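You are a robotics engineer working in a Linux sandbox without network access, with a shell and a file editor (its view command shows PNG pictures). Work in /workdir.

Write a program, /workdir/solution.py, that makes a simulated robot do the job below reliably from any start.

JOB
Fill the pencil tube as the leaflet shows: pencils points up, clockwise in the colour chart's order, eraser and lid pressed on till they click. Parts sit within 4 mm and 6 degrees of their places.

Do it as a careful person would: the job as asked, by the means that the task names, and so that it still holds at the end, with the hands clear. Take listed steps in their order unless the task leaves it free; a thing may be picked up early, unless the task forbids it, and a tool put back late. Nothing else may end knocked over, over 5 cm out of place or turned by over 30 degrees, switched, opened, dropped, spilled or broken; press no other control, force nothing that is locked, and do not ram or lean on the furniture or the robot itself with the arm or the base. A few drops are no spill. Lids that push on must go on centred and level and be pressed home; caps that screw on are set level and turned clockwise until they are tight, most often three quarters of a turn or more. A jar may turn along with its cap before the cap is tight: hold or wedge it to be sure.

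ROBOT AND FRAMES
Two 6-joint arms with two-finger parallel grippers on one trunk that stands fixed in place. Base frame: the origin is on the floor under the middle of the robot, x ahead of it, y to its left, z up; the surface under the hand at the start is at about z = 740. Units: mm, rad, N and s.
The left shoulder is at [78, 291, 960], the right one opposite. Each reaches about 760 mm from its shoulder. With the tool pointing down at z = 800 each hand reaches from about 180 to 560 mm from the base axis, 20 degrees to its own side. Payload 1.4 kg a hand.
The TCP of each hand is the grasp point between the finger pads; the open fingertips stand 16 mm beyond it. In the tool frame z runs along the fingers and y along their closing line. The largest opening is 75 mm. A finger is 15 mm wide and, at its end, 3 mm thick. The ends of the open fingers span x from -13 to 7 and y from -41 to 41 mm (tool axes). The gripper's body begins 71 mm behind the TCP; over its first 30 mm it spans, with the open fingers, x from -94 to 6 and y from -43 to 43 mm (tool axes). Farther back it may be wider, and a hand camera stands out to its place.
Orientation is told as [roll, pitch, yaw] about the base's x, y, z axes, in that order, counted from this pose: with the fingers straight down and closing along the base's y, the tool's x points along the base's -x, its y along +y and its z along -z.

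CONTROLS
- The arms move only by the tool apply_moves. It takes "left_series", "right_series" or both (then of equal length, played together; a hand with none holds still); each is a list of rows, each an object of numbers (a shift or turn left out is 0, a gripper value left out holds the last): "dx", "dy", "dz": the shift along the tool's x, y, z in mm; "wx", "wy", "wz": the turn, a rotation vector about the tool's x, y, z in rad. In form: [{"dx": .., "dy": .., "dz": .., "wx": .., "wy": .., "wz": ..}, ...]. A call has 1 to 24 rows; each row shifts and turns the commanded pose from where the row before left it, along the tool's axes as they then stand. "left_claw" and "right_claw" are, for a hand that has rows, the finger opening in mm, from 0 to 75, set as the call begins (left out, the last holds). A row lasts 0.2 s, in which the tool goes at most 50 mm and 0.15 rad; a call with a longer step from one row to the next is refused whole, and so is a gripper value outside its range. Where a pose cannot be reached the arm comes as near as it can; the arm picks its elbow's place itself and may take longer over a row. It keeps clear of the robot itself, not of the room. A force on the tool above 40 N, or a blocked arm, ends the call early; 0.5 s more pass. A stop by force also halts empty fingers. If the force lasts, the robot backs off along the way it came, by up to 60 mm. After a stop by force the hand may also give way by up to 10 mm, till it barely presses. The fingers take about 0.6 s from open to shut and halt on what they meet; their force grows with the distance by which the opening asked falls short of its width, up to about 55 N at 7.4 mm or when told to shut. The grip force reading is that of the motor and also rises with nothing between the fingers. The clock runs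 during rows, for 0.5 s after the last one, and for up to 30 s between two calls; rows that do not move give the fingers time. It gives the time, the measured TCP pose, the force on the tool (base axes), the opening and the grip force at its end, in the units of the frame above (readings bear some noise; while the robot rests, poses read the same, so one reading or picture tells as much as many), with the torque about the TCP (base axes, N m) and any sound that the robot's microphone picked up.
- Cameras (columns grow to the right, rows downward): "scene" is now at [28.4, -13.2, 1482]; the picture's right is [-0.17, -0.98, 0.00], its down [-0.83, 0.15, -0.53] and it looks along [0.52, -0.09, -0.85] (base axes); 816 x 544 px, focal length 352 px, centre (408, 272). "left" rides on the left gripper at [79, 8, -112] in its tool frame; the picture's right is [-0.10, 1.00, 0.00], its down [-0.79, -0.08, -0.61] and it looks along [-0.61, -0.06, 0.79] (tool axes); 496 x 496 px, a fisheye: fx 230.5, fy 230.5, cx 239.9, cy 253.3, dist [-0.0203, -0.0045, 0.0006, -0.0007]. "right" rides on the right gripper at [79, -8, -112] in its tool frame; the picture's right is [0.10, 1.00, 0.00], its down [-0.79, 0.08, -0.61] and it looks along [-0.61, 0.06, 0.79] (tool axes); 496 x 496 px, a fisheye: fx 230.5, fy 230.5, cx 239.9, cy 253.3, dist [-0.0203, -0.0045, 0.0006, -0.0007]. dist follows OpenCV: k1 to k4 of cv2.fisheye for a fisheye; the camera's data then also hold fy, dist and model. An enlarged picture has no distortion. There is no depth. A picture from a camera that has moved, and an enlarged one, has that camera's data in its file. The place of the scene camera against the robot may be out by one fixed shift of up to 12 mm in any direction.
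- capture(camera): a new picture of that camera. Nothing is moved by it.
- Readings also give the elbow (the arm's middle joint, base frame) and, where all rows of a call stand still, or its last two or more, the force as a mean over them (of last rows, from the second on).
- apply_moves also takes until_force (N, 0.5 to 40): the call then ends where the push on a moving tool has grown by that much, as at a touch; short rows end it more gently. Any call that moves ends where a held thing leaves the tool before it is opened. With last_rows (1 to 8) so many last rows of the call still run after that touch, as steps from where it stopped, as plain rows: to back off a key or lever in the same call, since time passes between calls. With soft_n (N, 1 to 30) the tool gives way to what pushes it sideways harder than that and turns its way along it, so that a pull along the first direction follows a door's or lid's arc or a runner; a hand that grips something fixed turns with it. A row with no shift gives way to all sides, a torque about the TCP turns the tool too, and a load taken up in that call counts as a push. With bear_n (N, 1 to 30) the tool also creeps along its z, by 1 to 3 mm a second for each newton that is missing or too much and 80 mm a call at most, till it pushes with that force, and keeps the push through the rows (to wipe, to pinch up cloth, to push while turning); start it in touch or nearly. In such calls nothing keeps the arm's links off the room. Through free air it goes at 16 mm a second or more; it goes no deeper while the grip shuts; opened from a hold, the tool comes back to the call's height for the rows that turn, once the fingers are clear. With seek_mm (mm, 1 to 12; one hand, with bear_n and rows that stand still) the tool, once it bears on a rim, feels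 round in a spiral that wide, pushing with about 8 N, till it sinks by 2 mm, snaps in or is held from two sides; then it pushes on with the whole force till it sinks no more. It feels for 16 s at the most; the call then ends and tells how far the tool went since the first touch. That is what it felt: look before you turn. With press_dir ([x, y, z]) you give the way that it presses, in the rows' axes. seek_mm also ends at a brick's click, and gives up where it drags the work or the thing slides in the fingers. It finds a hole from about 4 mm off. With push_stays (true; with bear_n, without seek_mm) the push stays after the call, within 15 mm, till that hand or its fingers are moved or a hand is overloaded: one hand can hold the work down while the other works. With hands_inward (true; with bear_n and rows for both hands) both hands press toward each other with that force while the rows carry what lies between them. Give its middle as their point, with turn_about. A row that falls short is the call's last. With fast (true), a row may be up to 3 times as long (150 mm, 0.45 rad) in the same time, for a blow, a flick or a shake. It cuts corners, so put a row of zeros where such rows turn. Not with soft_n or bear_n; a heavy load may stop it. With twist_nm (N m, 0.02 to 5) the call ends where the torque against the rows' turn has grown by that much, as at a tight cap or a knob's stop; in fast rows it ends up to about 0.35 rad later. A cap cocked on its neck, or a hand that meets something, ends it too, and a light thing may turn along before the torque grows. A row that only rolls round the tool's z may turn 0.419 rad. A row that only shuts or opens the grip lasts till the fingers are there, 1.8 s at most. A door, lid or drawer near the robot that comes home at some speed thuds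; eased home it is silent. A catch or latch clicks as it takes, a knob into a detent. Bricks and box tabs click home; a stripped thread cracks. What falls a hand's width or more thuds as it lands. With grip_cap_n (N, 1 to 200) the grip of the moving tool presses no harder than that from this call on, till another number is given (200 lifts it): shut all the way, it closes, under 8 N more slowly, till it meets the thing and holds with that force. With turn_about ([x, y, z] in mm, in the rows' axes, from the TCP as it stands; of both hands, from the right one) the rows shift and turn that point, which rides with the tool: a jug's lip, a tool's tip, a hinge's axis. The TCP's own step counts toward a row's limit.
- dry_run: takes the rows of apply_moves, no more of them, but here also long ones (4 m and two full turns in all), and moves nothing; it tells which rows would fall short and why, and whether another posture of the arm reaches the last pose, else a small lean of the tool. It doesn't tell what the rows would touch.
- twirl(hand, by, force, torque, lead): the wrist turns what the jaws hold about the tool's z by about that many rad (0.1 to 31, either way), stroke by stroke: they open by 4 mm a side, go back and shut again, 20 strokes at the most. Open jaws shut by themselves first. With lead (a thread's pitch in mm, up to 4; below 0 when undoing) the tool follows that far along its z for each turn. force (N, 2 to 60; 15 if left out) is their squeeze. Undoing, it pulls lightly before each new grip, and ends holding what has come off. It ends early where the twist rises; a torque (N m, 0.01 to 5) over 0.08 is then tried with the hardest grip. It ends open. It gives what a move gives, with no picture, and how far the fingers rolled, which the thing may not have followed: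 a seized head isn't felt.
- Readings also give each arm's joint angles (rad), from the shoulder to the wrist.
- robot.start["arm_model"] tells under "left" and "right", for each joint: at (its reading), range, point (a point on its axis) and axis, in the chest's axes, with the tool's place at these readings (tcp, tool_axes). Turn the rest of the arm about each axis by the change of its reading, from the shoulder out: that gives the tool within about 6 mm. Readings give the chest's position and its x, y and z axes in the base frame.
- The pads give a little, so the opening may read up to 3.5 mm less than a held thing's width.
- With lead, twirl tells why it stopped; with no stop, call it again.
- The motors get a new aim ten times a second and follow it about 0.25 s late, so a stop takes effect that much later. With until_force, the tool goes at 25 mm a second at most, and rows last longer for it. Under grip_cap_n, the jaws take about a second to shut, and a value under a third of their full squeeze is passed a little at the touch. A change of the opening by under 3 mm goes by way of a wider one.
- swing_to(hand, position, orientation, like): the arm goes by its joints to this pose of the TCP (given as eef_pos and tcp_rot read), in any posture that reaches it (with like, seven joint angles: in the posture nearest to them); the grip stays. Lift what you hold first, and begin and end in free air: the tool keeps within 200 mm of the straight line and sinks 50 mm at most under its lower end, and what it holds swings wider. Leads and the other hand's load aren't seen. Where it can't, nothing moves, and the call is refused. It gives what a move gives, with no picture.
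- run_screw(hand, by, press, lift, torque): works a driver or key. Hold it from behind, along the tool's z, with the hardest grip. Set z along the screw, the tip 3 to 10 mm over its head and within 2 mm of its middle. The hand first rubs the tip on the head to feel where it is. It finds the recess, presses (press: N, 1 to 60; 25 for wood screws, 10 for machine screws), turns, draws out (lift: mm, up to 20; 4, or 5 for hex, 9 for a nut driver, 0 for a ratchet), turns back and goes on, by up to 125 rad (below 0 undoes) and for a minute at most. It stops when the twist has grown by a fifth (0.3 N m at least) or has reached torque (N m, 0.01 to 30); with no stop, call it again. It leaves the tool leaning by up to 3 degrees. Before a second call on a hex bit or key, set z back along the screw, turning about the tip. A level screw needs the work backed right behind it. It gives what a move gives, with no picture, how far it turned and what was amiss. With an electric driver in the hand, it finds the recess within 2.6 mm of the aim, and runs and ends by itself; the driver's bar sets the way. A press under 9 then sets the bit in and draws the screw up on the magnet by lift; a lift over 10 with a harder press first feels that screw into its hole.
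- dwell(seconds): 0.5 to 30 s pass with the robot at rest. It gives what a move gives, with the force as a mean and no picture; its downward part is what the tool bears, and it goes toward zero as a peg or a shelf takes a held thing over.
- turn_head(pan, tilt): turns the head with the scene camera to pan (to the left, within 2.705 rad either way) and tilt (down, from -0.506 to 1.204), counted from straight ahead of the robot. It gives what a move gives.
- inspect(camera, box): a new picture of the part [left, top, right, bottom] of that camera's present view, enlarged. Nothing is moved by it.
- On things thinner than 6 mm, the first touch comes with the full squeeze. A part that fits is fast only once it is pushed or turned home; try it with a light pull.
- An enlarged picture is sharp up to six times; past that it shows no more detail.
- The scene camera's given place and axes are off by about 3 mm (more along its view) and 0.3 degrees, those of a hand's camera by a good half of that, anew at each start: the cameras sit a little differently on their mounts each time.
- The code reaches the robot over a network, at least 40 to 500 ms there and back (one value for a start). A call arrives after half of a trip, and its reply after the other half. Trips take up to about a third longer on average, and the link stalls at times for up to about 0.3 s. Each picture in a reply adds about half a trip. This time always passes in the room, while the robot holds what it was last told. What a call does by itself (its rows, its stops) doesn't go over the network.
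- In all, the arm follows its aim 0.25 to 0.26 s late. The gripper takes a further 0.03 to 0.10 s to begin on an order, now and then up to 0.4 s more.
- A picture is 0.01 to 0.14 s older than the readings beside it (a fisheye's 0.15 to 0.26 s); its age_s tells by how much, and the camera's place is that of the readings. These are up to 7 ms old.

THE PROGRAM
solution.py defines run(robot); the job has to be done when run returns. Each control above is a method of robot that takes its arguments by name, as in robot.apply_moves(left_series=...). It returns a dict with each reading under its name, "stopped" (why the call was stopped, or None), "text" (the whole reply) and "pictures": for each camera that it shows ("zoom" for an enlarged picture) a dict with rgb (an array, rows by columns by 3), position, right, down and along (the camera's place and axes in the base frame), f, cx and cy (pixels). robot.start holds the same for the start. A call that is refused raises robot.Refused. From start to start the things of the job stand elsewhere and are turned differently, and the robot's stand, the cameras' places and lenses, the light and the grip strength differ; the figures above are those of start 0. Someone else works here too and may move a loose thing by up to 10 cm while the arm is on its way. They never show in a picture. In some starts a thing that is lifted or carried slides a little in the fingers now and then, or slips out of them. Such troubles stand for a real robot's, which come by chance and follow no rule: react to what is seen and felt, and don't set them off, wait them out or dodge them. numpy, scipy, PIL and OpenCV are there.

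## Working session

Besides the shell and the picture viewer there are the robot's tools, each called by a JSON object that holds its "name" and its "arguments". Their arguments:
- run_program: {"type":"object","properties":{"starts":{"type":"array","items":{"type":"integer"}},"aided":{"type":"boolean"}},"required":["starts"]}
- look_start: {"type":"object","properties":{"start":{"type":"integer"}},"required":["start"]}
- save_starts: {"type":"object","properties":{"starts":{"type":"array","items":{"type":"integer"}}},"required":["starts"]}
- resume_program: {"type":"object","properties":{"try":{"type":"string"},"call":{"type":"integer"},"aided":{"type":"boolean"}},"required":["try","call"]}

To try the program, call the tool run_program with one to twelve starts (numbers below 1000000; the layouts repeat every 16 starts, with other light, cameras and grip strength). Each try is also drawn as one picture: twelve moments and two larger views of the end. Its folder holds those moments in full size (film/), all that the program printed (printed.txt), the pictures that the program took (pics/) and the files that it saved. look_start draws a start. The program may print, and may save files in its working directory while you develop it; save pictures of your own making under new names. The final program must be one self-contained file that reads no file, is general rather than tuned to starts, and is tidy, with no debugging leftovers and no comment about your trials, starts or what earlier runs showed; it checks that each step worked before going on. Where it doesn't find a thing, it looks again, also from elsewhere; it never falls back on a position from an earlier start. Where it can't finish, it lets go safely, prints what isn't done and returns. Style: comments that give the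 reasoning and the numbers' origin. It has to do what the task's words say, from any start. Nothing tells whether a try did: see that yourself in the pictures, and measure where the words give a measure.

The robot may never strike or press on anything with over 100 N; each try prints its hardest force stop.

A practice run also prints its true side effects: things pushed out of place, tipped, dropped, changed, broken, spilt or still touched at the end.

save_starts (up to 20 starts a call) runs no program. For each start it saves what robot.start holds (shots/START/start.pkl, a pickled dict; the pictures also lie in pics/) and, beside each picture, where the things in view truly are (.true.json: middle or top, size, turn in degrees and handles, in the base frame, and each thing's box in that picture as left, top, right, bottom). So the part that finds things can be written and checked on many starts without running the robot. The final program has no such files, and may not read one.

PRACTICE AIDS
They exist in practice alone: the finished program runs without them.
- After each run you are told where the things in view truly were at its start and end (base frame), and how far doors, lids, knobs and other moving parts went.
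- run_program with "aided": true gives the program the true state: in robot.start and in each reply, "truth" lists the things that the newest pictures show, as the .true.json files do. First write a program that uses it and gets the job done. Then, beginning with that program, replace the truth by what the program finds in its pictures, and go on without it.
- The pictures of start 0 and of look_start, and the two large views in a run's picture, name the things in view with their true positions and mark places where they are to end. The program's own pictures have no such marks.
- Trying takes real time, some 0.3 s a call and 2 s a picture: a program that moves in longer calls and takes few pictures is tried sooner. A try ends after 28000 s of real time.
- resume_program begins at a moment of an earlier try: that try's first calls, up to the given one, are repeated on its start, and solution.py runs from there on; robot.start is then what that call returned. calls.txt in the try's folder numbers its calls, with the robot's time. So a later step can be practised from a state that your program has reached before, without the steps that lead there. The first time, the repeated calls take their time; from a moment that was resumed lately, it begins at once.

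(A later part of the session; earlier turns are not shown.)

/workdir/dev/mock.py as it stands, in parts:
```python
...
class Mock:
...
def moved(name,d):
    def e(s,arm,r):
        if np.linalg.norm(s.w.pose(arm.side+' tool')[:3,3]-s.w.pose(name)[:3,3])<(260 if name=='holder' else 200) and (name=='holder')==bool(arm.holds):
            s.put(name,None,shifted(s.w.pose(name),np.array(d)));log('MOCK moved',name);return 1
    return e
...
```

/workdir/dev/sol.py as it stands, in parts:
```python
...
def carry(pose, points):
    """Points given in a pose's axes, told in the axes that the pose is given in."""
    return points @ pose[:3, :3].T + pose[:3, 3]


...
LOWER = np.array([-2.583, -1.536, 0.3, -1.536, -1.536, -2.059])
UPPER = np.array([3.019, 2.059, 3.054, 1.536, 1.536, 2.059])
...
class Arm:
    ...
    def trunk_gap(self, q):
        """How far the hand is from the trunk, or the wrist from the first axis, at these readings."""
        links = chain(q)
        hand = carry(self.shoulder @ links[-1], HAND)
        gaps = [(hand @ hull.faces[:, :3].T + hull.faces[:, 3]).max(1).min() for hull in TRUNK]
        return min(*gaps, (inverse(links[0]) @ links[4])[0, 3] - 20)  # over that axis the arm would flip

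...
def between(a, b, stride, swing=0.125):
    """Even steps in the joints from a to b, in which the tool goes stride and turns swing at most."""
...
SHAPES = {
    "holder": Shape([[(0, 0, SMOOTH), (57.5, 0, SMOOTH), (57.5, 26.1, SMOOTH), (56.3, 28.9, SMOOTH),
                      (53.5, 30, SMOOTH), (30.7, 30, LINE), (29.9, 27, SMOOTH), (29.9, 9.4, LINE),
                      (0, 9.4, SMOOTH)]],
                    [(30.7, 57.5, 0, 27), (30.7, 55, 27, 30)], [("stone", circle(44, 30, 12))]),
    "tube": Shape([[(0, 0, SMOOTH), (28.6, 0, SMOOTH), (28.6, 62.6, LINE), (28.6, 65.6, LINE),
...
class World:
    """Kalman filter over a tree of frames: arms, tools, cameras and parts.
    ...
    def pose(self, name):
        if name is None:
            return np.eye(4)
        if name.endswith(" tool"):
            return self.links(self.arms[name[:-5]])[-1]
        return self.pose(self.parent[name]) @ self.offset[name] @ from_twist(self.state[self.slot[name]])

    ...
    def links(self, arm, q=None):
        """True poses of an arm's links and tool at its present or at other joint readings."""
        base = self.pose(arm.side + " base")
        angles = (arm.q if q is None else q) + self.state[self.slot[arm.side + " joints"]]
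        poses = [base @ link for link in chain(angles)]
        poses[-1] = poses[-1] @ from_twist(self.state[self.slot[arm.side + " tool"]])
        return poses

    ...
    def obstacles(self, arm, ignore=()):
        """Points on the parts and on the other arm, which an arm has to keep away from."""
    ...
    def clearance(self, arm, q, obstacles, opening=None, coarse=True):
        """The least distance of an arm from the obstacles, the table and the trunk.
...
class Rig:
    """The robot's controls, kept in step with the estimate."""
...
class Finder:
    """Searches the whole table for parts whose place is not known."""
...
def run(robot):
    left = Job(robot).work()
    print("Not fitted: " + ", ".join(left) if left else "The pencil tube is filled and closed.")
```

View /workdir/runs/034_start94/film.png

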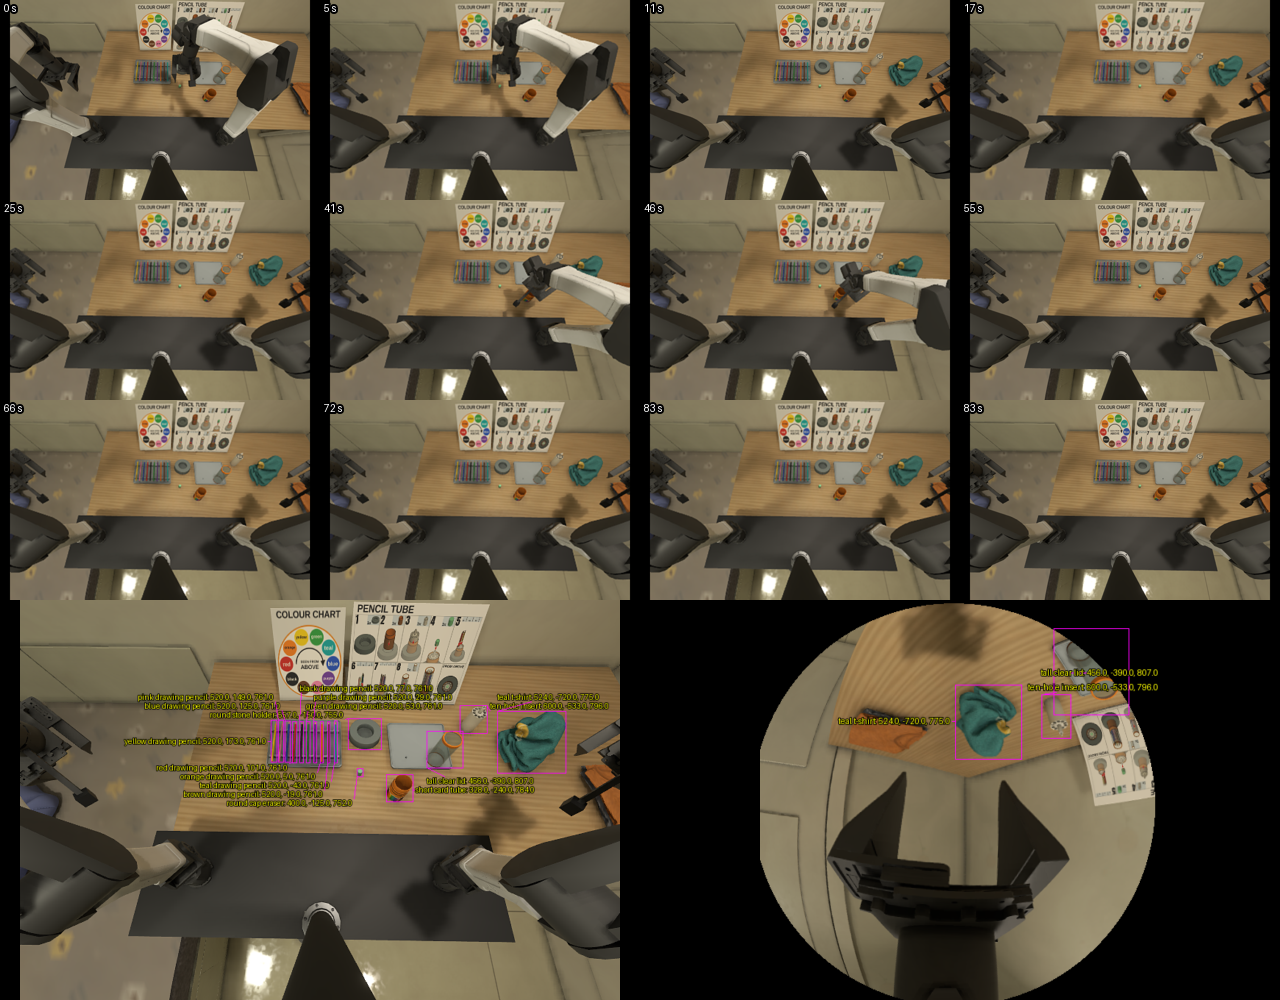

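```bash
cd /workdir/dev; cat parts/4_world.py
```

```text
# ------------------------------------------------------------------ the estimate

def spread(shift, turn):
    """Standard deviations of a twist, each half given as one number or as three."""
    return np.concatenate([np.broadcast_to(shift, 3), np.broadcast_to(turn, 3)]).astype(float)


# What is left of an arm's error beyond its base and joint offsets, and over how much
# joint travel (rad) that rest changes; fitted to hand pictures of parts at known places.
PLAY, PLAY_TRAVEL = spread(1.5, 0.005), 0.6
# No single picture is trusted beyond this, for the errors of the shapes and of the edges.
FIT_FLOOR = spread(0.12, 0.002)
# Neighbouring edge points err alike, so a whole outline counts as so many free points at most.
FREE_POINTS = 32

TRAY_RIM = 10.0  # the trays are not tracked, so everything keeps above their rims
TRUNK_MARGIN = 15.0  # an aim leads the hand by up to 7 mm, and steering strays as far again

Fit = namedtuple("Fit", "name camera quality paint count twist covariance prior gain start")


class World:
    """Kalman filter over a tree of frames: arms, tools, cameras and parts.

    Each frame is its parent's pose times a nominal offset times a small unknown twist.
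    A tool's nominal offset comes from the joint readings plus unknown joint offsets.
    """

    def __init__(self, arms, pictures):
        self.arms = arms
        names = ["scene", *SHAPES] + [side + piece for side in arms
                                      for piece in ("", " base", " joints", " tool")]
        self.slot = {name: slice(6 * k, 6 * k + 6) for k, name in enumerate(names)}
        self.state = np.zeros(6 * len(names))
        self.covariance = np.zeros((len(self.state),) * 2)
        self.parent, self.offset = {}, {}
        # The cameras' errors are the task's figures.
        self.attach("scene", None, pictures["scene"].pose, spread(6, 0.006))
        for side, arm in arms.items():
            self.attach(side + " base", None, arm.shoulder, np.zeros(6))
            self.attach(side + " joints", None, np.eye(4), np.zeros(6))
            self.attach(side + " tool", side + " base", np.eye(4), PLAY)
            # A held part shows a hand camera's sideways error. Its other shifts hardly show, and
            # left as free they would soak up the arm's sag, so that the fingers miss their aim.
            self.attach(side, side + " tool", pictures[side].pose, spread((1.7, 0.7, 0.7), 0.003))
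            self.offset[side] = inverse(arm.shoulder @ chain(arm.q)[-1]) @ pictures[side].pose
        self.distrust_arms()

    def distrust_arms(self):
        """Allow for the arms' full errors, whose sizes were fitted to hand pictures."""
        for side in self.arms:
            self.loosen(side + " base", spread(4, 0.018))
            self.loosen(side + " joints", spread(0.022, 0.022))

    @property
    def parts(self):
        return [name for name in SHAPES if self.knows(name)]

    def knows(self, name):
        return name is None or (name in self.parent and self.knows(self.parent[name]))

    def pose(self, name):
        if name is None:
            return np.eye(4)
        if name.endswith(" tool"):
            return self.links(self.arms[name[:-5]])[-1]
        return self.pose(self.parent[name]) @ self.offset[name] @ from_twist(self.state[self.slot[name]])

    def relative(self, name, other):
        return inverse(self.pose(other)) @ self.pose(name)

    def links(self, arm, q=None):
        """True poses of an arm's links and tool at its present or at other joint readings."""
        base = self.pose(arm.side + " base")
        angles = (arm.q if q is None else q) + self.state[self.slot[arm.side + " joints"]]
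        poses = [base @ link for link in chain(angles)]
        poses[-1] = poses[-1] @ from_twist(self.state[self.slot[arm.side + " tool"]])
        return poses

    def joints(self, arm, pose):
        """The joint readings at which the tool truly has this pose, or None."""
        play = from_twist(self.state[self.slot[arm.side + " tool"]])
        q = joints_for(inverse(self.pose(arm.side + " base")) @ pose @ inverse(play))
        return None if q is None else q - self.state[self.slot[arm.side + " joints"]]

    def joint_motions(self, arm, about=ZERO):
        """The twist about a point that each joint gives the tool, as columns."""
        links = np.array(self.links(arm)[:6])
        axes = np.einsum("kij,kj->ki", links[:, :3, :3], AXES)
        return np.hstack([np.cross(axes, about - links[:, :3, 3]), axes]).T

    def sensitivity(self, name):
        """How a frame moves, as a twist about the base's origin, with each unknown."""
        if name is None:
            return np.zeros((6, len(self.state)))
        matrix = self.sensitivity(self.parent[name])
        matrix[:, self.slot[name]] = adjoint(self.pose(name))
        if name.endswith(" tool"):
            matrix[:, self.slot[name[:-5] + " joints"]] = self.joint_motions(self.arms[name[:-5]])
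        return matrix

    def doubt(self, name, other):
        """Covariance of a frame's pose against another's, in its own axes, and its sensitivity."""
        matrix = adjoint(inverse(self.pose(name))) @ (self.sensitivity(name) - self.sensitivity(other))
        return matrix @ self.covariance @ matrix.T, matrix

    def attach(self, name, parent, pose, deviations, about=None):
        """Start a frame afresh at a pose, riding on parent."""
        slot = self.slot[name]
        self.parent[name], self.offset[name] = parent, inverse(self.pose(parent)) @ pose
        self.state[slot] = self.covariance[slot] = self.covariance[:, slot] = 0
        self.loosen(name, deviations, about)

    def loosen(self, name, deviations, about=None):
        """Allow for an unseen motion, told in the frame's own axes or in those of about."""
        root = np.diag(deviations)
        if about is not None:
            root = adjoint(inverse(self.pose(name)) @ about) @ root
        self.covariance[self.slot[name], self.slot[name]] += root @ root.T

    def forget(self, name):
        self.parent.pop(name, None)

    def travelled(self, arm, step):
        """An arm has moved: what was known of its play fades."""
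        kept, slot = np.exp(-np.linalg.norm(step) / PLAY_TRAVEL), self.slot[arm.side + " tool"]
        self.state[slot] *= kept
        self.covariance[slot] *= kept
        self.covariance[:, slot] *= kept
        self.loosen(arm.side + " tool", PLAY * np.sqrt(1 - kept ** 2))
        # The first joint has 0.003 rad of backlash each way, which its reading does not show.
        self.loosen(arm.side + " joints", np.eye(6)[0] * min(abs(step[0]), 0.002))

    # -- what is in the way

    def pieces(self, arm, q=None, opening=None):
        """Poses and hulls of an arm's pieces."""
        links = self.links(arm, q)
        half = (arm.width if opening is None else opening) / 2
        return ([(links[k], hull) for k, hull in PIECES]
                + [(links[-1] @ frame(Y * side * half), hull) for side, hull in FINGERS.items()])

    def obstacles(self, arm, ignore=()):
        """Points on the parts and on the other arm, which an arm has to keep away from."""
        points = [carry(self.pose(name), SHAPES[name].skin) for name in self.parts
                  if name != arm.holds and name not in ignore]
        for other in self.arms.values():
            if other is not arm:
                points += [carry(pose, hull.skin) for pose, hull in self.pieces(other)]
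        return np.vstack(points)

    def clearance(self, arm, q, obstacles, opening=None, coarse=True):
        """The least distance of an arm from the obstacles, the table and the trunk.

        Coarse moves also have to keep the load clear, and the fingertips off the table.
        """
        pieces = self.pieces(arm, q, opening)[2:]
        faces = np.vstack([hull.faces @ inverse(pose) for pose, hull in pieces])
        gaps = (obstacles @ faces[:, :3].T + faces[:, 3]).reshape(len(obstacles), len(pieces), -1).max(-1)
        low = [carry(pose, hull.skin)[:, 2].min() for pose, hull in pieces[:None if coarse else -2]]
        gap = min(gaps.min(), min(low) - TABLE - TRAY_RIM, arm.trunk_gap(q) - TRUNK_MARGIN)
        if arm.holds and coarse:
            shape = SHAPES[arm.holds]
            pose = self.links(arm, q)[-1] @ self.relative(arm.holds, arm.side + " tool")
            gap = min(gap, shape.distance(carry(inverse(pose), obstacles)),
                      carry(pose, shape.skin)[:, 2].min() - TABLE - TRAY_RIM)
        return gap

    def blinds(self, camera):
        """A test for points that the robot or another part hides from a camera."""
        eye, faces = self.pose(camera)[:3, 3], []
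        for arm in self.arms.values():
            margin = 1.5 if arm.side == camera else 4  # a hand's own fingers are known best
            faces += [hull.faces @ inverse(pose) - [0, 0, 0, margin] for pose, hull in self.pieces(arm)]
        faces = np.array([f for f in faces if (f @ [*eye, 1]).max() > 0])  # not the camera's own case
        at_eye = faces @ [*eye, 1]
        parts = {name: inverse(self.pose(name)) for name in self.parts}

        def hidden(points, own):
            at_point = np.einsum("hfk,nk->nhf", faces[..., :3], points) + faces[..., 3]
            crossing = at_point / (at_point - at_eye + 1e-9)
            enters = np.where(at_point > 0, np.where(at_eye > 0, 2, crossing), 0).max(-1)
            leaves = np.where(at_eye > 0, np.where(at_point > 0, -1, crossing), 1).min(-1)
            mask = (enters < leaves).any(-1)
            for name, back in parts.items():
                if name != own:
                    mask |= SHAPES[name].hides(carry(back, points), carry(back, eye), 0.8)
            return mask
        return hidden

    # -- measuring

    def sight(self, picture, name, pose, hidden):
        """A test for the points of a part at a pose (camera's axes) that a picture can show."""
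        placed = self.pose(picture.camera) @ pose
        return lambda points: picture.shows(carry(pose, points)) & ~hidden(carry(placed, points), name)

    def visible(self, picture, name, pose, hidden):
        """The outline and the paint of a part at a pose, as far as a picture can show them."""
        shape, eye, seen = SHAPES[name], inverse(pose)[:3, 3], self.sight(picture, name, pose, hidden)
        outline = shape.outline(eye)
        keep = seen(outline.points) & ~shape.hides(outline.points, eye, -0.5)
        paints = [(colour, spots[seen(spots)]) for colour, spots in shape.paints]
        return Outline(*(a[keep] for a in outline)), paints

    def fit(self, picture, name):
        """Fit a part's outline to a picture without changing the estimate; None if out of sight."""
        start = self.relative(name, picture.camera)
        prior, matrix = self.doubt(name, picture.camera)
        prior += np.diag(FIT_FLOOR ** 2)
        hidden, upright_pencil = self.blinds(picture.camera), name in PENCILS and stands(self.pose(name))
        outline, paints = self.visible(picture, name, start, hidden)
        if len(outline.points) < 10:
            return None
        twist = Template(picture, start, outline, paints).search(prior)
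        pose, foot = start @ from_twist(twist), None
        own_load = self.parent[name] == picture.camera + " tool"
        # The foot is mistaken once it is in its hole (93 mm up) or, from the head, among the pencils.
        if upright_pencil and self.pose(name)[2, 3] > TABLE + (95 if own_load else 200):
            foot = pencil_foot(picture, pose, self.sight(picture, name, pose, hidden))
        if upright_pencil and own_load and not foot:
            return None  # it can only slip in the plane that this camera sees edge on
        foot_slope, foot_offset = foot or (np.zeros(6), 0)
        # The seventh unknown is a swelling of the whole outline, by blur or by a pencil's roll.
        unknown, stiffness = np.append(twist, 0), np.zeros((7, 7))
        stiffness[:6, :6] = np.linalg.inv(prior)
        for reach, foot_weight in ((3.0, 20), (2.0, 0.5)):  # at first the foot overrules all edges
            pose = start @ from_twist(unknown[:6])
            outline, paints = self.visible(picture, name, pose, hidden)
            if len(outline.points) < 10:
                return None
            pixels, normals, shifts, swelling = in_picture(picture, pose, outline)
            per_mm = np.linalg.norm(shifts[:, :3], axis=1).mean()
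            loose, tolerance = SHAPES[name].loose_edge, 0.6 + 0.08 * per_mm
            stiffness[6, 6] = 1 / (loose ** 2 + (0.1 / per_mm) ** 2)
            swollen = pixels + normals * (swelling * unknown[6])[:, None]
            offsets, clearness = picture.edges_near(swollen, normals, reach + (0.1 + loose) * per_mm)
            slopes = np.vstack([np.column_stack([shifts, swelling]), [*foot_slope, 0]])
            wanted = np.append(offsets + slopes[:-1] @ unknown, foot_offset + foot_slope @ twist)
            for widening in (3, 2, 1.4, 1, 1):
                misses = (wanted - slopes @ unknown)[:-1] / (tolerance * widening)
                weights = clearness / (1 + misses ** 2) ** 2
                weights = np.append(weights / (1 + weights.sum() / FREE_POINTS), foot_weight)
                normal = stiffness + slopes.T * weights @ slopes / tolerance ** 2
                unknown = np.linalg.solve(normal, slopes.T * weights @ wanted / tolerance ** 2)
        quality = np.mean(clearness * (abs(wanted - slopes @ unknown)[:-1] < 1.3 * tolerance))
        colour, spots = paints[0]
        paint = picture.like(colour, carry(pose, spots)).mean() if len(spots) else 0.25
        if upright_pencil and len(spots) > 2:  # its neighbours have the same outline
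            quality *= np.interp(picture.share(name, carry(pose, spots)), (0.05, 0.2), (0.4, 1))
        elif self.parent[name] is None:  # a loose thing may be mistaken for another
            shaded = name not in PENCILS and np.linalg.norm(pose[:3, 3]) < 250  # by the hand above it
            quality *= np.interp(paint, (0, 0.25), (0.75 if shaded else 0.5, 1))
        if foot and unknown @ stiffness @ unknown > 5 ** 2:  # it ends where it cannot
            quality = 0
        gain = self.covariance @ matrix.T @ stiffness[:6, :6]
        return Fit(name, picture.camera, quality, paint, len(pixels), unknown[:6],
                   np.linalg.inv(normal)[:6, :6], prior, gain, start)

    def accept(self, fit):
        """Take a fit into the estimate. A second step makes up for the curvature of large turns."""
        matrix = self.doubt(fit.name, fit.camera)[1]
        goal = fit.start @ from_twist(matrix @ fit.gain @ fit.twist)
        self.state += fit.gain @ fit.twist
        self.state += fit.gain @ twist_of(inverse(self.relative(fit.name, fit.camera)) @ goal)
        self.covariance -= fit.gain @ (fit.prior - fit.covariance) @ fit.gain.T
        self.covariance = (self.covariance + self.covariance.T) / 2
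```

```bash
cd /workdir/dev; cat parts/6_find.py
```

```text
# ------------------------------------------------------------------ finding parts

RACK = 761.4  # height of a pencil's axis in the tray's racks
UPRIGHT = 0.1  # added to the score of a standing pose, as parts are moved more often than toppled

# A place where a part may be: the poses to try there, how far off they may be (told in the
# axes of place, which is a pose as well), and the camera that saw it.
Guess = namedtuple("Guess", "score place poses deviations camera")


def lying(middle, axis, length):
    """The pose of a part that lies with its middle at a point; its x is upright."""
    return along(middle - axis * length / 2, axis, np.cross(Z, axis))


def rests(name):
    """The poses in which a round part can rest around the origin: standing, then lying every way."""
    shape = SHAPES[name]
    ways = circle(1, 0, int(shape.height / 3) + 8)  # from one to the next, its ends move 8 mm at most
    return [np.eye(4)] + [lying(Z * shape.radius, way, shape.height) for way in ways]


def likenesses(name, pose):
    """The poses in which a round part has much the same outline: turned, and if it lies, end for end."""
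    shape = SHAPES[name]
    body = shape.solids[shape.solids[:, 1] > shape.radius / 2, 3].max()
    ends = [pose] if stands(pose) else [pose, pose @ frame(Z * body, X * np.pi)]
    turns = np.radians((0, 12, 24)) if shape.marks else [0]  # the holes repeat every 36 degrees
    return [end @ frame(turn=Z * turn) for end in ends for turn in turns]


def best_shift(world, picture, name, pose, shifts, fresh):
    """The best of some shifts of a part from a pose, as its score and the shifted pose."""
    shape, back = SHAPES[name], inverse(world.pose(picture.camera))
    colour, spots = shape.paints[0]
    spots = carry(pose, spots) + shifts[:, None]
    likely = picture.like(colour, carry(back, spots)).mean(1) > 0.15
    shifts = shifts[likely & (fresh(spots).mean(1) > 0.4) if fresh else likely]
    if not len(shifts):
        return 0, pose
    eye = inverse(back @ pose)[:3, 3]
    outline = shape.outline(eye)
    keep = ~shape.hides(outline.points, eye, -0.5) & ~outline.spins.any(1)
    template = Template(picture, back @ pose, Outline(*(a[keep] for a in outline)), shape.paints)
    scores = template.scores(np.hstack([shifts @ pose[:3, :3], 0 * shifts]), 2 if fresh else 1)
    return scores.max(), shifted(pose, shifts[scores.argmax()])


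def round_guesses(world, picture, name, fresh):
    """The best-scoring place of a round part in each cell of the table that a picture shows."""
    back, hidden = inverse(world.pose(picture.camera)), world.blinds(picture.camera)
    shape, cell = SHAPES[name], 80
    ways, lean = [np.eye(4)], 0.003
    if fresh and name != "holder":
        ways, lean = rests(name), 0.07  # rad: a fallen part may lie with one end on a tray's rim
    # The holder stands on the table, which fixes all heights; the rest may be 6 mm up, in a tray.
    lift = 0 if name == "holder" else 3
    deviations = spread((6, 6, max(lift, 0.3)), (lean, lean, 0.1))
    for middle in table_grid(cell) + Z * lift:
        if not picture.shows(carry(back, middle), -40):
            continue
        pixel = np.linalg.norm(carry(back, middle)) / picture.focal
        step = max((4 if fresh else 2.5) * pixel, 2.0)
        steps = np.arange(-cell / 2, cell / 2 + step, step)
        shifts = np.array(list(itertools.product(steps, steps, [0])))
        trials = [best_shift(world, picture, name, shifted(way, middle), shifts, fresh) for way in ways]
        scores, poses = zip(*sorted(trials, key=lambda trial: -trial[0] - UPRIGHT * stands(trial[1]))[:5])
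        place = carry(poses[0], Z * shape.height / 2)
        if scores[0] and not hidden(place[None], name)[0]:
            poses = [likeness for pose in poses for likeness in likenesses(name, pose)]
            yield Guess(scores[0], frame(place), poses, deviations, picture.camera)


def pencil_guesses(world, picture, name, fresh):
    """Where a picture shows a bar of a pencil's colour and length, in the racks or anywhere."""
    back = inverse(world.pose(picture.camera))

    def like(points):
        return picture.like(name, carry(back, points))

    def bar(points, way):
        aside = 9 * np.cross(Z, way)
        return like(points) - np.maximum(like(points + aside), like(points - aside))

    spots = table_grid(3) + Z * (10 if fresh else RACK - TABLE)
    spots = spots[picture.shows(carry(back, spots))]
    spots = spots[(like(spots) > 0.15) & (fresh(spots) if fresh else True)]
    # Only thin things count: the colour must fade on two opposite sides.
    thin = np.max([bar(spots, way) for way in circle(1, 0, 8)[:4]], axis=0)
    spots = spots[np.argsort(-thin)[:300]]
    ways = circle(1, 0, 180)[:90]
    runs = np.linspace(-74, 74, 12)[:, None] * ways[:, None]
    scores = bar(spots[:, None, None] + runs, ways[:, None]).mean(-1)
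    paint = np.pad(np.ones(79), 6, constant_values=-1) / 79  # 157 mm of colour and none beyond
    deviations = (spread((9, 7, 8), (0.04, 0.08, 0.02)) if fresh  # it may lean on something
                  else spread((0.5, 4, 5), (0.03, 0.004, 0.02)))
    for k in np.argsort(-scores.max(1))[:40]:
        way = ways[scores[k].argmax()]
        line = spots[k] + np.arange(-168, 169, 2)[:, None] * way
        matches = np.convolve(bar(line, way) * picture.shows(carry(back, line)), paint, "same")
        middle = line[matches.argmax()]
        poses = [lying(middle, axis, 157) for axis in (way, -way)]
        yield Guess(matches.max(), lying(middle, way, 0), poses, deviations, picture.camera)


def pointed(picture, pose):
    """How far the stretch where a pencil's cone should be stands out from both its sides.

    That is 1.5 or more at a point, and 0.5 or less beyond a blunt end.
    """
    cone = carry(pose, np.array(on_axis(*range(159, 174))))
    aside = 4.5 * unit(np.cross(pose[:3, 2], cone))
    pixels = picture.project(np.array([cone, cone + aside, cone - aside]))
    here, *sides = colour_features(picture.sample(pixels) / picture.wood)
    return np.linalg.norm(sides - here, axis=-1).min(0).mean()


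class Finder:
    """Searches the whole table for parts whose place is not known."""

    def __init__(self, rig):
        self.rig, self.world = rig, rig.world
        self.first_view, self.last_places = None, {}
        self.misses = {name: [] for name in SHAPES}  # where a hand's camera did not show a part

    def middle(self, name):
        return carry(self.world.pose(name), Z * SHAPES[name].height / 2)

    def is_decoy(self, name, place):
        """Missed twice from close by, what the head sees there merely looks like the part."""
        return sum(np.linalg.norm(place - miss) < 40 for miss in self.misses[name]) > 1

    def begin(self):
        """Find all parts as they are laid out, and keep the view for telling changes later."""
        self.first_view = self.rig.enlarged("scene", None)
        self.find(list(SHAPES), self.survey())

    def changes(self):
        """A test for points at which the head sees something else than it did at first."""
        view, back = self.rig.enlarged("scene", None), inverse(self.world.pose("scene"))
        gaps = np.linalg.norm(view.features - self.first_view.features, axis=-1)
        changed = cv2.dilate(cv2.blur(gaps, (2, 2)), np.ones((5, 5))) > 0.6
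        return lambda points: changed.T[tuple(view.cells(carry(back, points)))]

    def survey(self):
        """The reachable table from the scene camera, in overlapping enlarged tiles."""
        view = self.rig.views["scene"]
        spots = np.vstack([table_grid(20) + Z * z for z in (0, 120)])
        spots = carry(inverse(self.world.pose("scene")), spots)
        pixels = view.project(spots[view.shows(spots)])
        tile, low = view.size / 2.5, pixels.min(0)
        high = np.maximum(pixels.max(0) - tile, low)
        counts = np.ceil((high - low) / (tile - 90)).astype(int) + 1  # 90 pixels hold a pencil
        for corner in itertools.product(*map(np.linspace, low, high, counts)):
            yield self.rig.enlarged("scene", [*corner, *(corner + tile)])

    def find(self, names, pictures, fresh=None):
        """Look for parts in pictures, and try the likeliest places until the outline fits at one.

        They are taken to be as laid out, unless fresh tells the points where they may have fallen.
        """
        guesses = {name: [] for name in names}
        for name in names:
            self.world.forget(name)
        for picture in pictures:
            for name in names:
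                guessing = pencil_guesses if name in PENCILS else round_guesses
                guesses[name] += guessing(self.world, picture, name, fresh)
        return all([any(self.confirm(name, guess) for guess in self.likeliest(name, guesses[name]))
                    for name in names])

    def likeliest(self, name, guesses):
        """The four best guesses that lie apart. A lost part is likelier near where it was."""
        def merit(guess):
            place = guess.place[:3, 3]
            away = np.hypot(*(place - self.last_places.get(name, place))[:2])
            return guess.score - min(away, 200) / 1000 - 0.3 * self.is_decoy(name, place)
        chosen = []
        for guess in sorted(guesses, key=merit, reverse=True):
            if all(np.linalg.norm((guess.place - other.place)[:3, 3]) > 16 for other in chosen):
                chosen.append(guess)
        return chosen[:4]

    def confirm(self, name, guess):
        """Keep the one of a guess's poses that fits an enlarged picture best, if it fits well."""
        world, options = self.world, []
        skin = np.vstack([carry(pose, SHAPES[name].skin) for pose in guess.poses])
        picture = self.rig.picture(guess.camera, skin, 20)
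        for pose in guess.poses:
            world.attach(name, None, pose, guess.deviations, guess.place)
            fit = world.fit(picture, name)
            if fit:
                point = pointed(picture, fit.start @ from_twist(fit.twist)) if name in PENCILS else 0
                # Each point counts, or a pose that hides its telling lines would win; 60 are usual.
                edges = (fit.quality - GOOD_FIT) * fit.count / 60
                options.append((edges + 0.6 * fit.paint + 0.3 * point + UPRIGHT * stands(pose), pose, fit))
        world.forget(name)
        if options:
            _, pose, fit = max(options, key=lambda option: option[0])
            if fit.quality > SURE_FIT:
                world.attach(name, None, pose, guess.deviations, guess.place)
                world.accept(fit)
        return world.knows(name)

    def see_closely(self, name, camera):
        """Measure a part with the camera of the hand that is closing in on it."""
        if self.rig.look(camera, [name])[name]:
            return
        place, loose = self.middle(name), self.world.parent[name] is None
        self.misses[name].append(place)
        self.last_places.setdefault(name, place)
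        if loose and name == "eraser":  # to the head it looks alike standing and lying along the view
            poses = [shifted(rest, [*place[:2], TABLE + 3]) for rest in rests(name)]
            self.confirm(name, Guess(1, frame(place), poses, spread(4, (0.05, 0.05, 0.15)), camera))
        elif loose and self.is_decoy(name, place):
            self.world.forget(name)
        raise Setback(f"the {camera} camera does not show the {name} where it was")

    def check_ends(self, name, camera):
        """Only from close by does its hole tell the foot of a lying eraser from its top."""
        pose = self.world.pose(name)
        found = self.confirm(name, Guess(1, pose, likenesses(name, pose), spread(1.5, 0.03), camera))
        if not found or self.world.pose(name)[:3, 2] @ pose[:3, 2] < 0:
            raise Setback(f"the {name} does not lie as it seemed to")

    def search(self, name):
        """Find a part: from the head, and then with each free hand's camera from three places."""
        rig, tiles = self.rig, list(self.survey())
        if self.find([name], tiles, self.changes()) or self.find([name], tiles):
            return
        for arm in rig.arms.values():
            if arm.holds:
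                continue
            for swing in (0.35, -0.15, -0.65):
                # The hand is then 300 mm over the table, and its camera looks ahead and down.
                rig.travel(arm, np.array([swing * arm.outward, 0.25, 1.45, 1.44, 0, 0]))
                if self.find([name], [rig.enlarged(arm.side, None)], lambda points: points[..., 2] > 0):
                    return rig.park(arm)
            rig.park(arm)
        raise Setback(f"the {name} is nowhere to be seen")

    def lose(self, name):
        """Give up a part's pose, keeping only the place around which to search."""
        self.last_places[name] = self.middle(name)
        self.world.forget(name)

    def locate(self, name):
        """Measure a loose part where it was, or else search for it. True if it has moved."""
        world = self.world
        if world.knows(name):
            for _ in range(2):  # a tray creeps by a millimetre with every part that is gripped in it
                world.loosen(name, spread((2, 2, 0), (0, 0, 0.01)), frame(world.pose(name)[:3, 3]))
                if self.rig.look("scene", [name])[name] is not False:
                    return False
            self.lose(name)
        self.search(name)
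        return True
```

```bash
cd /workdir/dev; timeout 500 python3 mock.py 14 -p none -e "moved('tube',[8,59,0])"; sed -n 15,60p ../mock/14/log.txt | cut -c1-170; cat parts/1_arm.py
```

```text
29 tube: the right camera does not show the tube where it was
47 tube: the right arm found no free way
49 tube: the right arm found no free way
202 The pencil tube is filled and closed.
start 14 calls 202 t 12 missing [] gaps []
24 LOOK scene f1825 pink:q0.80/80 d0.0 
25 LOOK scene f1825 brown:q0.80/80 d0.0 
26 LOOK scene f1825 black:q0.80/80 d0.0 
26 == fit tube
27 LOOK scene f1825 tube:q0.80/160 d0.0 
27 == take tube 75
MOCK moved tube
28 TRAVEL right t=9.2 to [ 291.8 -264.3  898.5] room 0.68 w75.0 
29 LOOK right f378 tube:q0.30/156 d59.6 
29 PRINT tube: the right camera does not show the tube where it was
29 == recover
31 CLAW right (75,) w75 grip 0 F[0 0 0] 
32  sr 8.0 -5.3 6.7 23.2 > 0.2 0.3 0.8 r 1 -3 -0 
33  sr 8.0 -2.6 3.5 12.0 > 0.2 0.4 0.8 r 1 -2 -0 
34  sr 8.0 -2.3 3.9 12.8 > -0.2 0.7 0.5 r -1 -3 1 
35 TRAVEL right t=14.0 to [ 250.3 -539.8 1054.4] room 0.74 w75.0 
37 LOOK scene f1832 holder:q0.80/144 d0.0 
37 == fit tube
38 LOOK scene f1825 tube:q0.30/160 d59.3 
39 LOOK scene f1825 tube:q0.30/160 d59.4 
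47 LOOK scene f1825 tube:q0.80/160 d0.0 
47 == take tube 75
47 TRAVEL right t=None to [ 250.3 -539.8 1054.4] room 0.58 w75.0 
47 PRINT tube: the right arm found no free way
47 == recover
48 LOOK scene f1832 holder:q0.80/144 d0.0 
48 == fit tube
49 LOOK scene f1825 tube:q0.80/160 d0.0 
49 == take tube 75
49 TRAVEL right t=None to [ 250.3 -539.8 1054.4] room 0.58 w75.0 
49 PRINT tube: the right arm found no free way
49 == recover
50 LOOK scene f1832 holder:q0.80/144 d0.0 
50 == fit tube
51 LOOK scene f1825 tube:q0.80/160 d0.0 
51 == take tube 75
52 TRAVEL right t=17.0 to [ 306.1 -222.4  904.2] room 0.73 w75.0 
53 LOOK right f286 tube:q0.80/156 d0.0 
54  sr 6.0 4.1 -3.3 -25.2 > -1.1 -0.8 -1.6 r 0 7 4 
55  sr 6.0 3.1 -4.1 -26.8 > 0.7 -0.3 0.0 r 1 -1 -1 
56 LOOK right f698 tube:q0.80/156 d0.0 
57  sr 2.5 6.6 -5.0 -36.3 > -0.1 -0.3 -0.6 r 1 1 -2 
58 LOOK right f633 tube:q0.80/162 d0.0 
59  sr 1.8 3.9 -3.5 -24.9 > -0.2 -0.3 -0.5 r -0 2 0 
60 LOOK right f588 tube:q0.80/156 d0.0 
61 CLAW right (0, 12) w56.5 grip 0 F[0 0 0] 

# ------------------------------------------------------------------ the arms

# Joint axes, the links after them and the ranges, as robot.start["arm_model"] tells them.
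# The last link ends at the TCP. Angles count as for the right arm; the left is its mirror.
AXES = np.array([Z, Y, Y, Y, X, Z])
LINKS = np.array([[20, 0, 0], [0, 0, 264], [-60, 0, 245], [0, 0, 74], [0, 0, 0], [44, 0, 166.3]])
LOWER = np.array([-2.583, -1.536, 0.3, -1.536, -1.536, -2.059])
UPPER = np.array([3.019, 2.059, 3.054, 1.536, 1.536, 2.059])

# A joint moves only once its aim is this far ahead (rad, measured in small steps).
FRICTION = np.array([0.006, 0.022, 0.016, 0.018, 0.010, 0.009])
# Torque per radian of aim beyond that (N m, measured by pressing on the table).
STIFFNESS = np.array([70.0, 65.0, 75.0, 13.0, 11.0, 10.0])
# The soft wrist joints trail the others by about 0.09 s, which is this part of a row.
WRIST_LEAD = np.array([0, 0, 0, 0.45, 0.45, 0.45])


class Hull:
    """A convex piece of the robot: its faces for lines of sight, its skin for clearances."""

    def __init__(self, corners):
        corners = np.array(corners, float)
        faces = np.unique(ConvexHull(corners).equations.round(4), axis=0)
        self.faces = np.resize(faces, (12, 4))  # repeated to one length, so that hulls stack
        halves = [(a + b) / 2 for a, b in itertools.combinations(corners, 2)]
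        self.skin = np.unique(np.vstack([corners, halves]), axis=0)


def block(*ranges):
    return Hull(list(itertools.product(*ranges)))


# Pieces by the link that carries them (6 is the tool), from the task's figures and pictures.
PIECES = [(1, block((-33, 33), (-35, 35), (-30, 290))),
          (2, block((-88, 28), (-34, 34), (-28, 70))),
          (2, block((-86, -34), (-27, 27), (70, 272))),
          (3, block((-70, 30), (-32, 32), (0, 102))),
          (6, block((-74, -14), (-30, 30), (-166, -95))),
          (6, block((-94, 6), (-46, 46), (-101, -70))),
          (6, block((-22, 75), (-12, 12), (-134, -120))),
          (6, block((70, 102), (-21, 21), (-137, -106)))]
# A finger is a wedge: (x, thickness, z) of its corners, with the pad's face at y = 0.
FINGER = [(6.5, 3, 16), (-7.5, 3, 16), (10, 25, -69), (-89, 12, -69)]
FINGERS = {side: Hull([(x, side * y, z) for x, thick, z in FINGER for y in (0, thick)])
           for side in (1, -1)}
HAND = np.vstack([hull.skin for link, hull in PIECES if link == 6])
# The robot keeps its hands out of these blocks (found with dry_run): beam, chest and shoulders.
TRUNK = [block((-200, 160), (-440, 440), (0, 850)), block((-200, 125), (-385, 385), (850, 1040))]


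def chain(q):
    """Poses of the six links and of the tool, seen from the shoulder."""
    poses, pose, link = [], np.eye(4), ZERO
    for axis, angle, next_link in zip(AXES, q, LINKS):
        pose = pose @ frame(link, axis * angle)
        poses.append(pose)
        link = next_link
    return poses + [pose @ frame(link)]


def joints_for(pose):
    """Joint angles (elbow up) for a tool pose seen from the shoulder; None if too far."""
    wrist = carry(pose, -LINKS[5])
    swivel = bearing(wrist)
    rest = frame(turn=-Z * swivel) @ pose
    sway, pitch = -np.arcsin(np.clip(rest[1, 2], -1, 1)), np.arctan2(rest[0, 2], rest[2, 2])
    roll = bearing((frame(turn=-X * sway) @ frame(turn=-Y * pitch) @ rest)[:, 0])
    out = np.hypot(*wrist[:2]) - LINKS[0, 0] - LINKS[3, 2] * np.sin(pitch)
    up = wrist[2] - LINKS[3, 2] * np.cos(pitch)
    upper, fore = LINKS[1, 2], np.linalg.norm(LINKS[2])
    cosine = (out ** 2 + up ** 2 - upper ** 2 - fore ** 2) / (2 * upper * fore)
    if abs(cosine) > 1:
        return None
    bend = np.arccos(cosine)
    shoulder = np.arctan2(out, up) - np.arctan2(fore * np.sin(bend), upper + fore * cosine)
    elbow = bend + np.arctan2(-LINKS[2, 0], LINKS[2, 2])
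    return np.array([swivel, shoulder, elbow, wrap(pitch - shoulder - elbow), sway, roll])


def room_left(q):
    """How far the joint that is nearest to an end of its range can still turn."""
    return -1.0 if q is None else min((q - LOWER).min(), (UPPER - q).min())


class Arm:
    """What is read from one arm and what it was told."""

    def __init__(self, side, reply):
        self.side = side
        self.outward = 1 if side == "left" else -1
        self.shoulder = frame([60, 300 * self.outward, 960])
        self.read(reply)
        self.aim = self.q.copy()
        self.last_way = np.zeros(6)  # the way each joint last moved
        self.opening, self.squeeze = self.width, 200
        self.holds, self.parked = None, False
        self.unlearn()

    def read(self, reply):
        roll, pitch, yaw = reply[self.side + "_tcp_rot"]
        pose = (frame(reply[self.side + "_eef_pos"], Z * yaw) @ frame(turn=Y * pitch)
                @ frame(turn=X * roll) @ frame(turn=Y * np.pi))
        self.q = joints_for(inverse(self.shoulder) @ pose)
        self.posture = list(reply[self.side + "_joint angles"])
        self.width = reply[self.side + "_width"]

    def trunk_gap(self, q):
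        """How far the hand is from the trunk, or the wrist from the first axis, at these readings."""
        links = chain(q)
        hand = carry(self.shoulder @ links[-1], HAND)
        gaps = [(hand @ hull.faces[:, :3].T + hull.faces[:, 3]).max(1).min() for hull in TRUNK]
        return min(*gaps, (inverse(links[0]) @ links[4])[0, 3] - 20)  # over that axis the arm would flip

    def rows_through(self, aims):
        """Rows of apply_moves that take the commanded pose through these joint angles."""
        poses = [chain(q)[-1] for q in [self.aim] + list(aims)]
        return [dict(zip(("dx", "dy", "dz", "wx", "wy", "wz"), twist_of(inverse(a) @ b).tolist()))
                for a, b in zip(poses, poses[1:])]

    def ahead(self, step):
        """How far the aim has to lead each joint for it to move the way of step."""
        return np.where(step > 0, self.slack[1], -self.slack[-1])

    def unlearn(self):
        """Friction changes with the posture: far from where it was learnt, the mean is as good."""
        self.slack = {1: FRICTION.copy(), -1: FRICTION.copy()}

    def learn(self, step):
        """After a free move, the aim's lead on each moved joint is its friction there."""
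        for way, slack in self.slack.items():
            moved = step * way > 0
            lead = np.clip(way * (self.aim - self.q), 0.1 * FRICTION, 2.2 * FRICTION)
            slack[moved] += 0.7 * (lead - slack)[moved]


def between(a, b, stride, swing=0.125):
    """Even steps in the joints from a to b, in which the tool goes stride and turns swing at most."""
    count = 1
    while True:
        path = np.linspace(a, b, count + 1)
        poses = [chain(q)[-1] for q in path]
        steps = np.array([twist_of(inverse(p) @ r) for p, r in zip(poses, poses[1:])])
        excess = max(np.linalg.norm(steps[:, :3], axis=1).max() / stride,
                     np.linalg.norm(steps[:, 3:], axis=1).max() / swing)
        if excess <= 1:
            return list(path[1:])
        count = int(np.ceil(count * excess))
```

```bash
cd /workdir/dev; cat h.py | head -150; cat wrapper.py; ls *.py | tr '\n' ' '
```

```text
"""dev harness"""
import sys,os,time,pickle,json,traceback,zlib
sys.path.insert(0,'/workdir/dev')
import sol
from sol import *
from t1 import draw
NAMES={'round stone holder':'holder','short card tube':'tube','ten-hole insert':'insert','round cap eraser':'eraser','tall clear lid':'lid',**{c+' drawing pencil':c for c in PENCILS}}
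np.set_printoptions(precision=1,suppress=True,linewidth=220)
LIGHT=False
class Spy:
    def __init__(s,robot,n=0): s.r=robot;s.n=n;s.start=robot.start;s.Refused=robot.Refused;s.truth={};s.wall={}
    def __getattr__(s,k):
        if k.startswith('__'): raise AttributeError(k)
        def call(**a):
            t=time.time();r=getattr(s.r,k)(**a);s.wall[k]=s.wall.get(k,0)+np.array([time.time()-t,1]);s.n+=1;s.last=r
            for p in r.get('pictures',{}).values(): s.data=p
            if r.get('heard'): log(f'{s.n} HEARD',r['heard'],k)
            if r.get('stopped'): log(f'{s.n} STOPPED',r['stopped'])
            for t in r.get('truth') or []: s.truth[NAMES.get(t['name'],t['name'])]={**t,'n':s.n}
            return r
        return call
def log(*a): print(*a,file=LOG)
def install(robot,n=0):
    global LOG,SPY
    LOG=open('log.txt','w',buffering=1);os.makedirs('L',exist_ok=True);SPY=spy=Spy(robot,n)
    def wrap_(cls,name,f):
        o=getattr(cls,name);setattr(cls,name,lambda s,*a,**k:f(o,s,*a,**k))
    Q={}
    wrap_(Arm,'read',lambda o,s,r:(o(s,r),setattr(s,'force',np.array(r[s.side+'_force']))))
    def fit(o,s,pic,name):
        f=o(s,pic,name);Q[name]=f;Q['pic']=pic;return f
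    wrap_(World,'fit',fit)
    def enl(o,s,cam,box):
        p=o(s,cam,box);Q['w']=LIGHT or pickle.dumps(s.world);return p
    wrap_(Rig,'enlarged',enl)
    def save(s,cam,names):
        if LIGHT: return
        d=dict(spy.data);d['rgb']=cv2.imencode('.jpg',d['rgb'][:,:,::-1],[1,97])[1]
        open(f'L/{spy.n:04d}.pkl','wb').write(zlib.compress(pickle.dumps((cam,names,d,s.views[cam].wood,Q['w'],pickle.dumps(s.world))),1))
    def look(o,s,cam,names,*a,**k):
        t=time.process_time();r=o(s,cam,names,*a,**k);save(s,cam,names);w=s.world
        x=' '.join(f"{n}:"+(f"q{Q[n].quality:.2f}/{Q[n].count} d{np.linalg.norm(Q[n].twist[:3]):.1f}" if Q.get(n) else 'hid') for n in names[:4])
        n=names[0];b=PARTS[n].base if n!='holder' else None;e=''
        if w.knows(n) and w.parent[n] is not None and w.knows(b):
            T=w.relative(n,b);e=f'| {T[:3,3]} lean {(T[:2,2]*1e3).astype(int)} sd {np.sqrt(np.diag(w.doubt(n,b)[0])[:3])}'
        t=spy.truth.get(n)
        if t and w.knows(n) and t.get('n')==spy.n: e+=f' T{(np.array(t["centre"])-carry(w.pose(n),Z*SHAPES[n].height/2)).round().astype(int)}'
        log(f'{spy.n} LOOK {cam} f{spy.data["f"]:.0f} {x} {e}');return r
    wrap_(Rig,'look',look)
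    def conf(o,s,name,g):
        r=o(s,name,g);cam=g.camera;poses=g.poses;save(s.rig,cam,[name]);log(f'{spy.n} CONFIRM {name} {r} g{g.score:.2f}',s.world.pose(name)[:3,3] if r else poses[0][:3,3]);return r
    wrap_(Finder,'confirm',conf)
    def extra():
        r=spy.last;return (f" STOP {r['stopped']}" if r.get('stopped') else '')+''.join(f' [{k}: {v}]' for k,v in r.items() if not k.startswith(('left_','right_','chest','head','left joints','right joints')) and k not in('heard','stopped','text','time','pictures','truth'))
    def steer(o,s,arm,goal,point,allowed,stride,push=None):
        m=s.miss(arm,goal,point);f=lambda v,d=1:' '.join(f'{x:.{d}f}' for x in v)
        Q['push']=push
        try: o(s,arm,goal,point,allowed,stride,push)
        finally:
            Q['push']=None
            m2=s.miss(arm,goal,point)
            log(f'{spy.n}  s{arm.side[0]} {allowed[0]} {f(m[:3])} > {f(m2[:3])} r {f(m2[3:]*1e3,0)}',*([f"F {f(arm.force,0)} push {push:.0f} z {(s.world.relative(arm.holds,PARTS[arm.holds].base) if arm.holds else s.tool(arm))[2,3]:.1f}"] if push is not None else []),extra())
    wrap_(Rig,'steer',steer)
    def travel(o,s,arm,goal,**k):
        try: return o(s,arm,goal,**k)
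        finally: log(f'{spy.n} TRAVEL {arm.side} t={spy.last.get("time")} to {s.tool(arm)[:3,3]} room {room_left(goal):.2f} w{arm.width:.1f}',extra())
    wrap_(Rig,'travel',travel)
    def claw(o,s,arm,*a,**k):
        o(s,arm,*a,**k);log(f'{spy.n} CLAW {arm.side} {a} w{arm.width} grip {spy.last[arm.side+"_gripper_force"]} F{arm.force}',extra())
    wrap_(Rig,'claw',claw)
    for nm in('fit','take','approach','insert','sink','release','hand_over','recover','set_down'):
        def f(o,s,*a,nm=nm,**k):
            ck(s);log(f'{spy.n} == {nm}',*[x for x in a if isinstance(x,(str,float,int))]);return o(s,*a,**k)
        if hasattr(Job,nm): wrap_(Job,nm,f)
    JL=open('joints.jsonl','w',buffering=1)
    def play(o,s,arm,aims,*a,**k):
        q0,a0,n0=arm.q.copy(),arm.aim.copy(),spy.n;r=o(s,arm,aims,*a,**k);f=sys._getframe(3).f_code.co_name
        print(json.dumps(dict(n=spy.n,side=arm.side,by=f,holds=arm.holds,ok=r,rows=len(aims),push=None if Q.get('push') is None else float(Q['push']),**{k:np.round(v,5).tolist() for k,v in dict(q0=q0,a0=a0,q1=arm.q,a1=arm.aim,F=arm.force,up=arm.slack[1],dn=arm.slack[-1]).items()})),file=JL);return r
    wrap_(Rig,'play',play)
    sol.print=lambda *a:(log(spy.n,'PRINT',*a),print(spy.n,*a))
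    return spy
def ck(job):
    if LIGHT: return
    r=job.rig.robot;job.rig.robot=None
    V={k:(v.rgb,dict(v.__dict__)) for k,v in job.rig.views.items()}
    for v in job.rig.views.values(): v.rgb=None
    open(f'L/ck{SPY.n:04d}.pkl','wb').write(zlib.compress(pickle.dumps(job),1));job.rig.robot=r
    for k,v in job.rig.views.items(): v.rgb=V[k][0]
def restore(robot,run,n):
    spy=install(robot,n);job=pickle.loads(zlib.decompress(open(f'/workdir/runs/{run}/L/ck{n:04d}.pkl','rb').read()));job.rig.robot=spy;return job
import sys
sys.path.insert(0,'/workdir/dev')
import h
from h import *
def run(robot):
    t0=time.time()
    try: sol.run(install(robot))
    except Exception: log(traceback.format_exc(limit=-3));print('CRASH')
    log('wall',time.time()-t0,h.SPY.wall,'cpu',time.process_time())
an1.py an2.py an3.py an4.py an5.py an6.py base.py bp.py bp2.py bundle.py cc.py col.py dat.py droptest.py e3.py e4.py e5.py e6.py e7.py e83.py ed.py ef.py ends.py es.py es2.py fit0.py geo1.py geo2.py geo3.py geo4.py h.py ho.py ho2.py jd.py jf.py jp.py jp2.py jr.py jv.py kin0.py mock.py mont.py pl.py plot.py pp.py prof.py pulltest.py rp.py show.py show2.py show3.py sol.py sol_028.py sol_034.py strip.py t1.py t2.py t3.py t4.py t5.py t6.py terr.py tip.py ts.py undef.py unw.py wrapper.py 
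```

```bash
cd /workdir/dev; cat > tr.py <<'E'
import sys
sys.argv=['mock.py','14','-p','none']
import mock,h,sol,os
from mock import *
np.set_printoptions(precision=2,suppress=True,linewidth=200)
os.chdir('/workdir/mock/14');World.fit=fit;Finder.find=find;h.LIGHT=True
mock.M=Mock(14,[moved('tube',[8,59,0])])
o=Rig.travel
def travel(s,arm,goal,**k):
    try: return o(s,arm,goal,**k)
    except Setback:
        w=s.world;ob=w.obstacles(arm)
        print('q',arm.q,'goal',goal,'tool',w.links(arm,goal)[-1][:3,3],[w.clearance(arm,q,ob) for q in (arm.q,goal)], arm.trunk_gap(goal))
        for lifts in sorted(itertools.product((0, 0.15, 0.35, 0.6), repeat=2), key=sum):
            vias = [np.clip(q + lift * np.array([0, -1, 0, 0.6, 0, 0]), LOWER + 0.05, UPPER - 0.05) for q, lift in zip((arm.q, goal), lifts) if lift]
            route = [arm.q, *vias, goal]
            path = [q for a, b in zip(route, route[1:]) for q in between(a, b, 30)]
            print(lifts,'trunk',round(min(arm.trunk_gap(q)-15 for q in path)),{n:round(min(w.clearance(arm,q,carry(w.pose(n),SHAPES[n].skin)) for q in path)) for n in('tube','lid','insert')})
        raise SystemExit
Rig.travel=travel
sol.run(mock.M)
E
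python3 tr.py
```

```text
Traceback (most recent call last):
  File "/workdir/dev/tr.py", line 21, in <module>
    sol.run(mock.M)
    ~~~~~~~^^^^^^^^
  File "/workdir/dev/sol.py", line 2042, in run
    left = Job(robot).work()
  File "/workdir/dev/sol.py", line 2024, in work
    left = list(itertools.dropwhile(self.persist, PARTS))
  File "/workdir/dev/sol.py", line 2012, in persist
    self.fit(name)
    ~~~~~~~~^^^^^^
  File "/workdir/dev/sol.py", line 1941, in fit
    arm = self.pick(name)
  File "/workdir/dev/sol.py", line 1775, in pick
    self.take(plan.arm, name, plan.grip, figures(name, self.world.pose(name)).opening)
    ~~~~~~~~~^^^^^^^^^^^^^^^^^^^^^^^^^^^^^^^^^^^^^^^^^^^^^^^^^^^^^^^^^^^^^^^^^^^^^^^^^
  File "/workdir/dev/sol.py", line 1707, in take
    rig.travel(arm, ready, **{arm.side + "_claw": opening})
    ~~~~~~~~~~^^^^^^^^^^^^^^^^^^^^^^^^^^^^^^^^^^^^^^^^^^^^^
  File "/workdir/dev/tr.py", line 10, in travel
    try: return o(s,arm,goal,**k)
                ~^^^^^^^^^^^^^^^^
  File "/workdir/dev/sol.py", line 996, in travel
    if why := self.drive(arm, best, 42, still=3, **options):
              ~~~~~~~~~~^^^^^^^^^^^^^^^^^^^^^^^^^^^^^^^^^^^
  File "/workdir/dev/sol.py", line 973, in drive
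    return self.play(arm, aims, **options)
           ~~~~~~~~~^^^^^^^^^^^^^^^^^^^^^^
  File "/workdir/dev/sol.py", line 946, in play
    reply = self.robot.apply_moves(**options)
  File "/workdir/dev/mock.py", line 64, in apply_moves
    if e(s,arm,r): s.events.remove(e)
       ~^^^^^^^^^
  File "/workdir/dev/mock.py", line 102, in e
    s.put(name,None,shifted(s.w.pose(name),np.array(d)));log('MOCK moved',name);return 1
                                                         ~~~^^^^^^^^^^^^^^^^^^^
  File "/workdir/dev/h.py", line 22, in log
    def log(*a): print(*a,file=LOG)
                               ^^^
NameError: name 'LOG' is not defined. Did you mean: 'log'?
```

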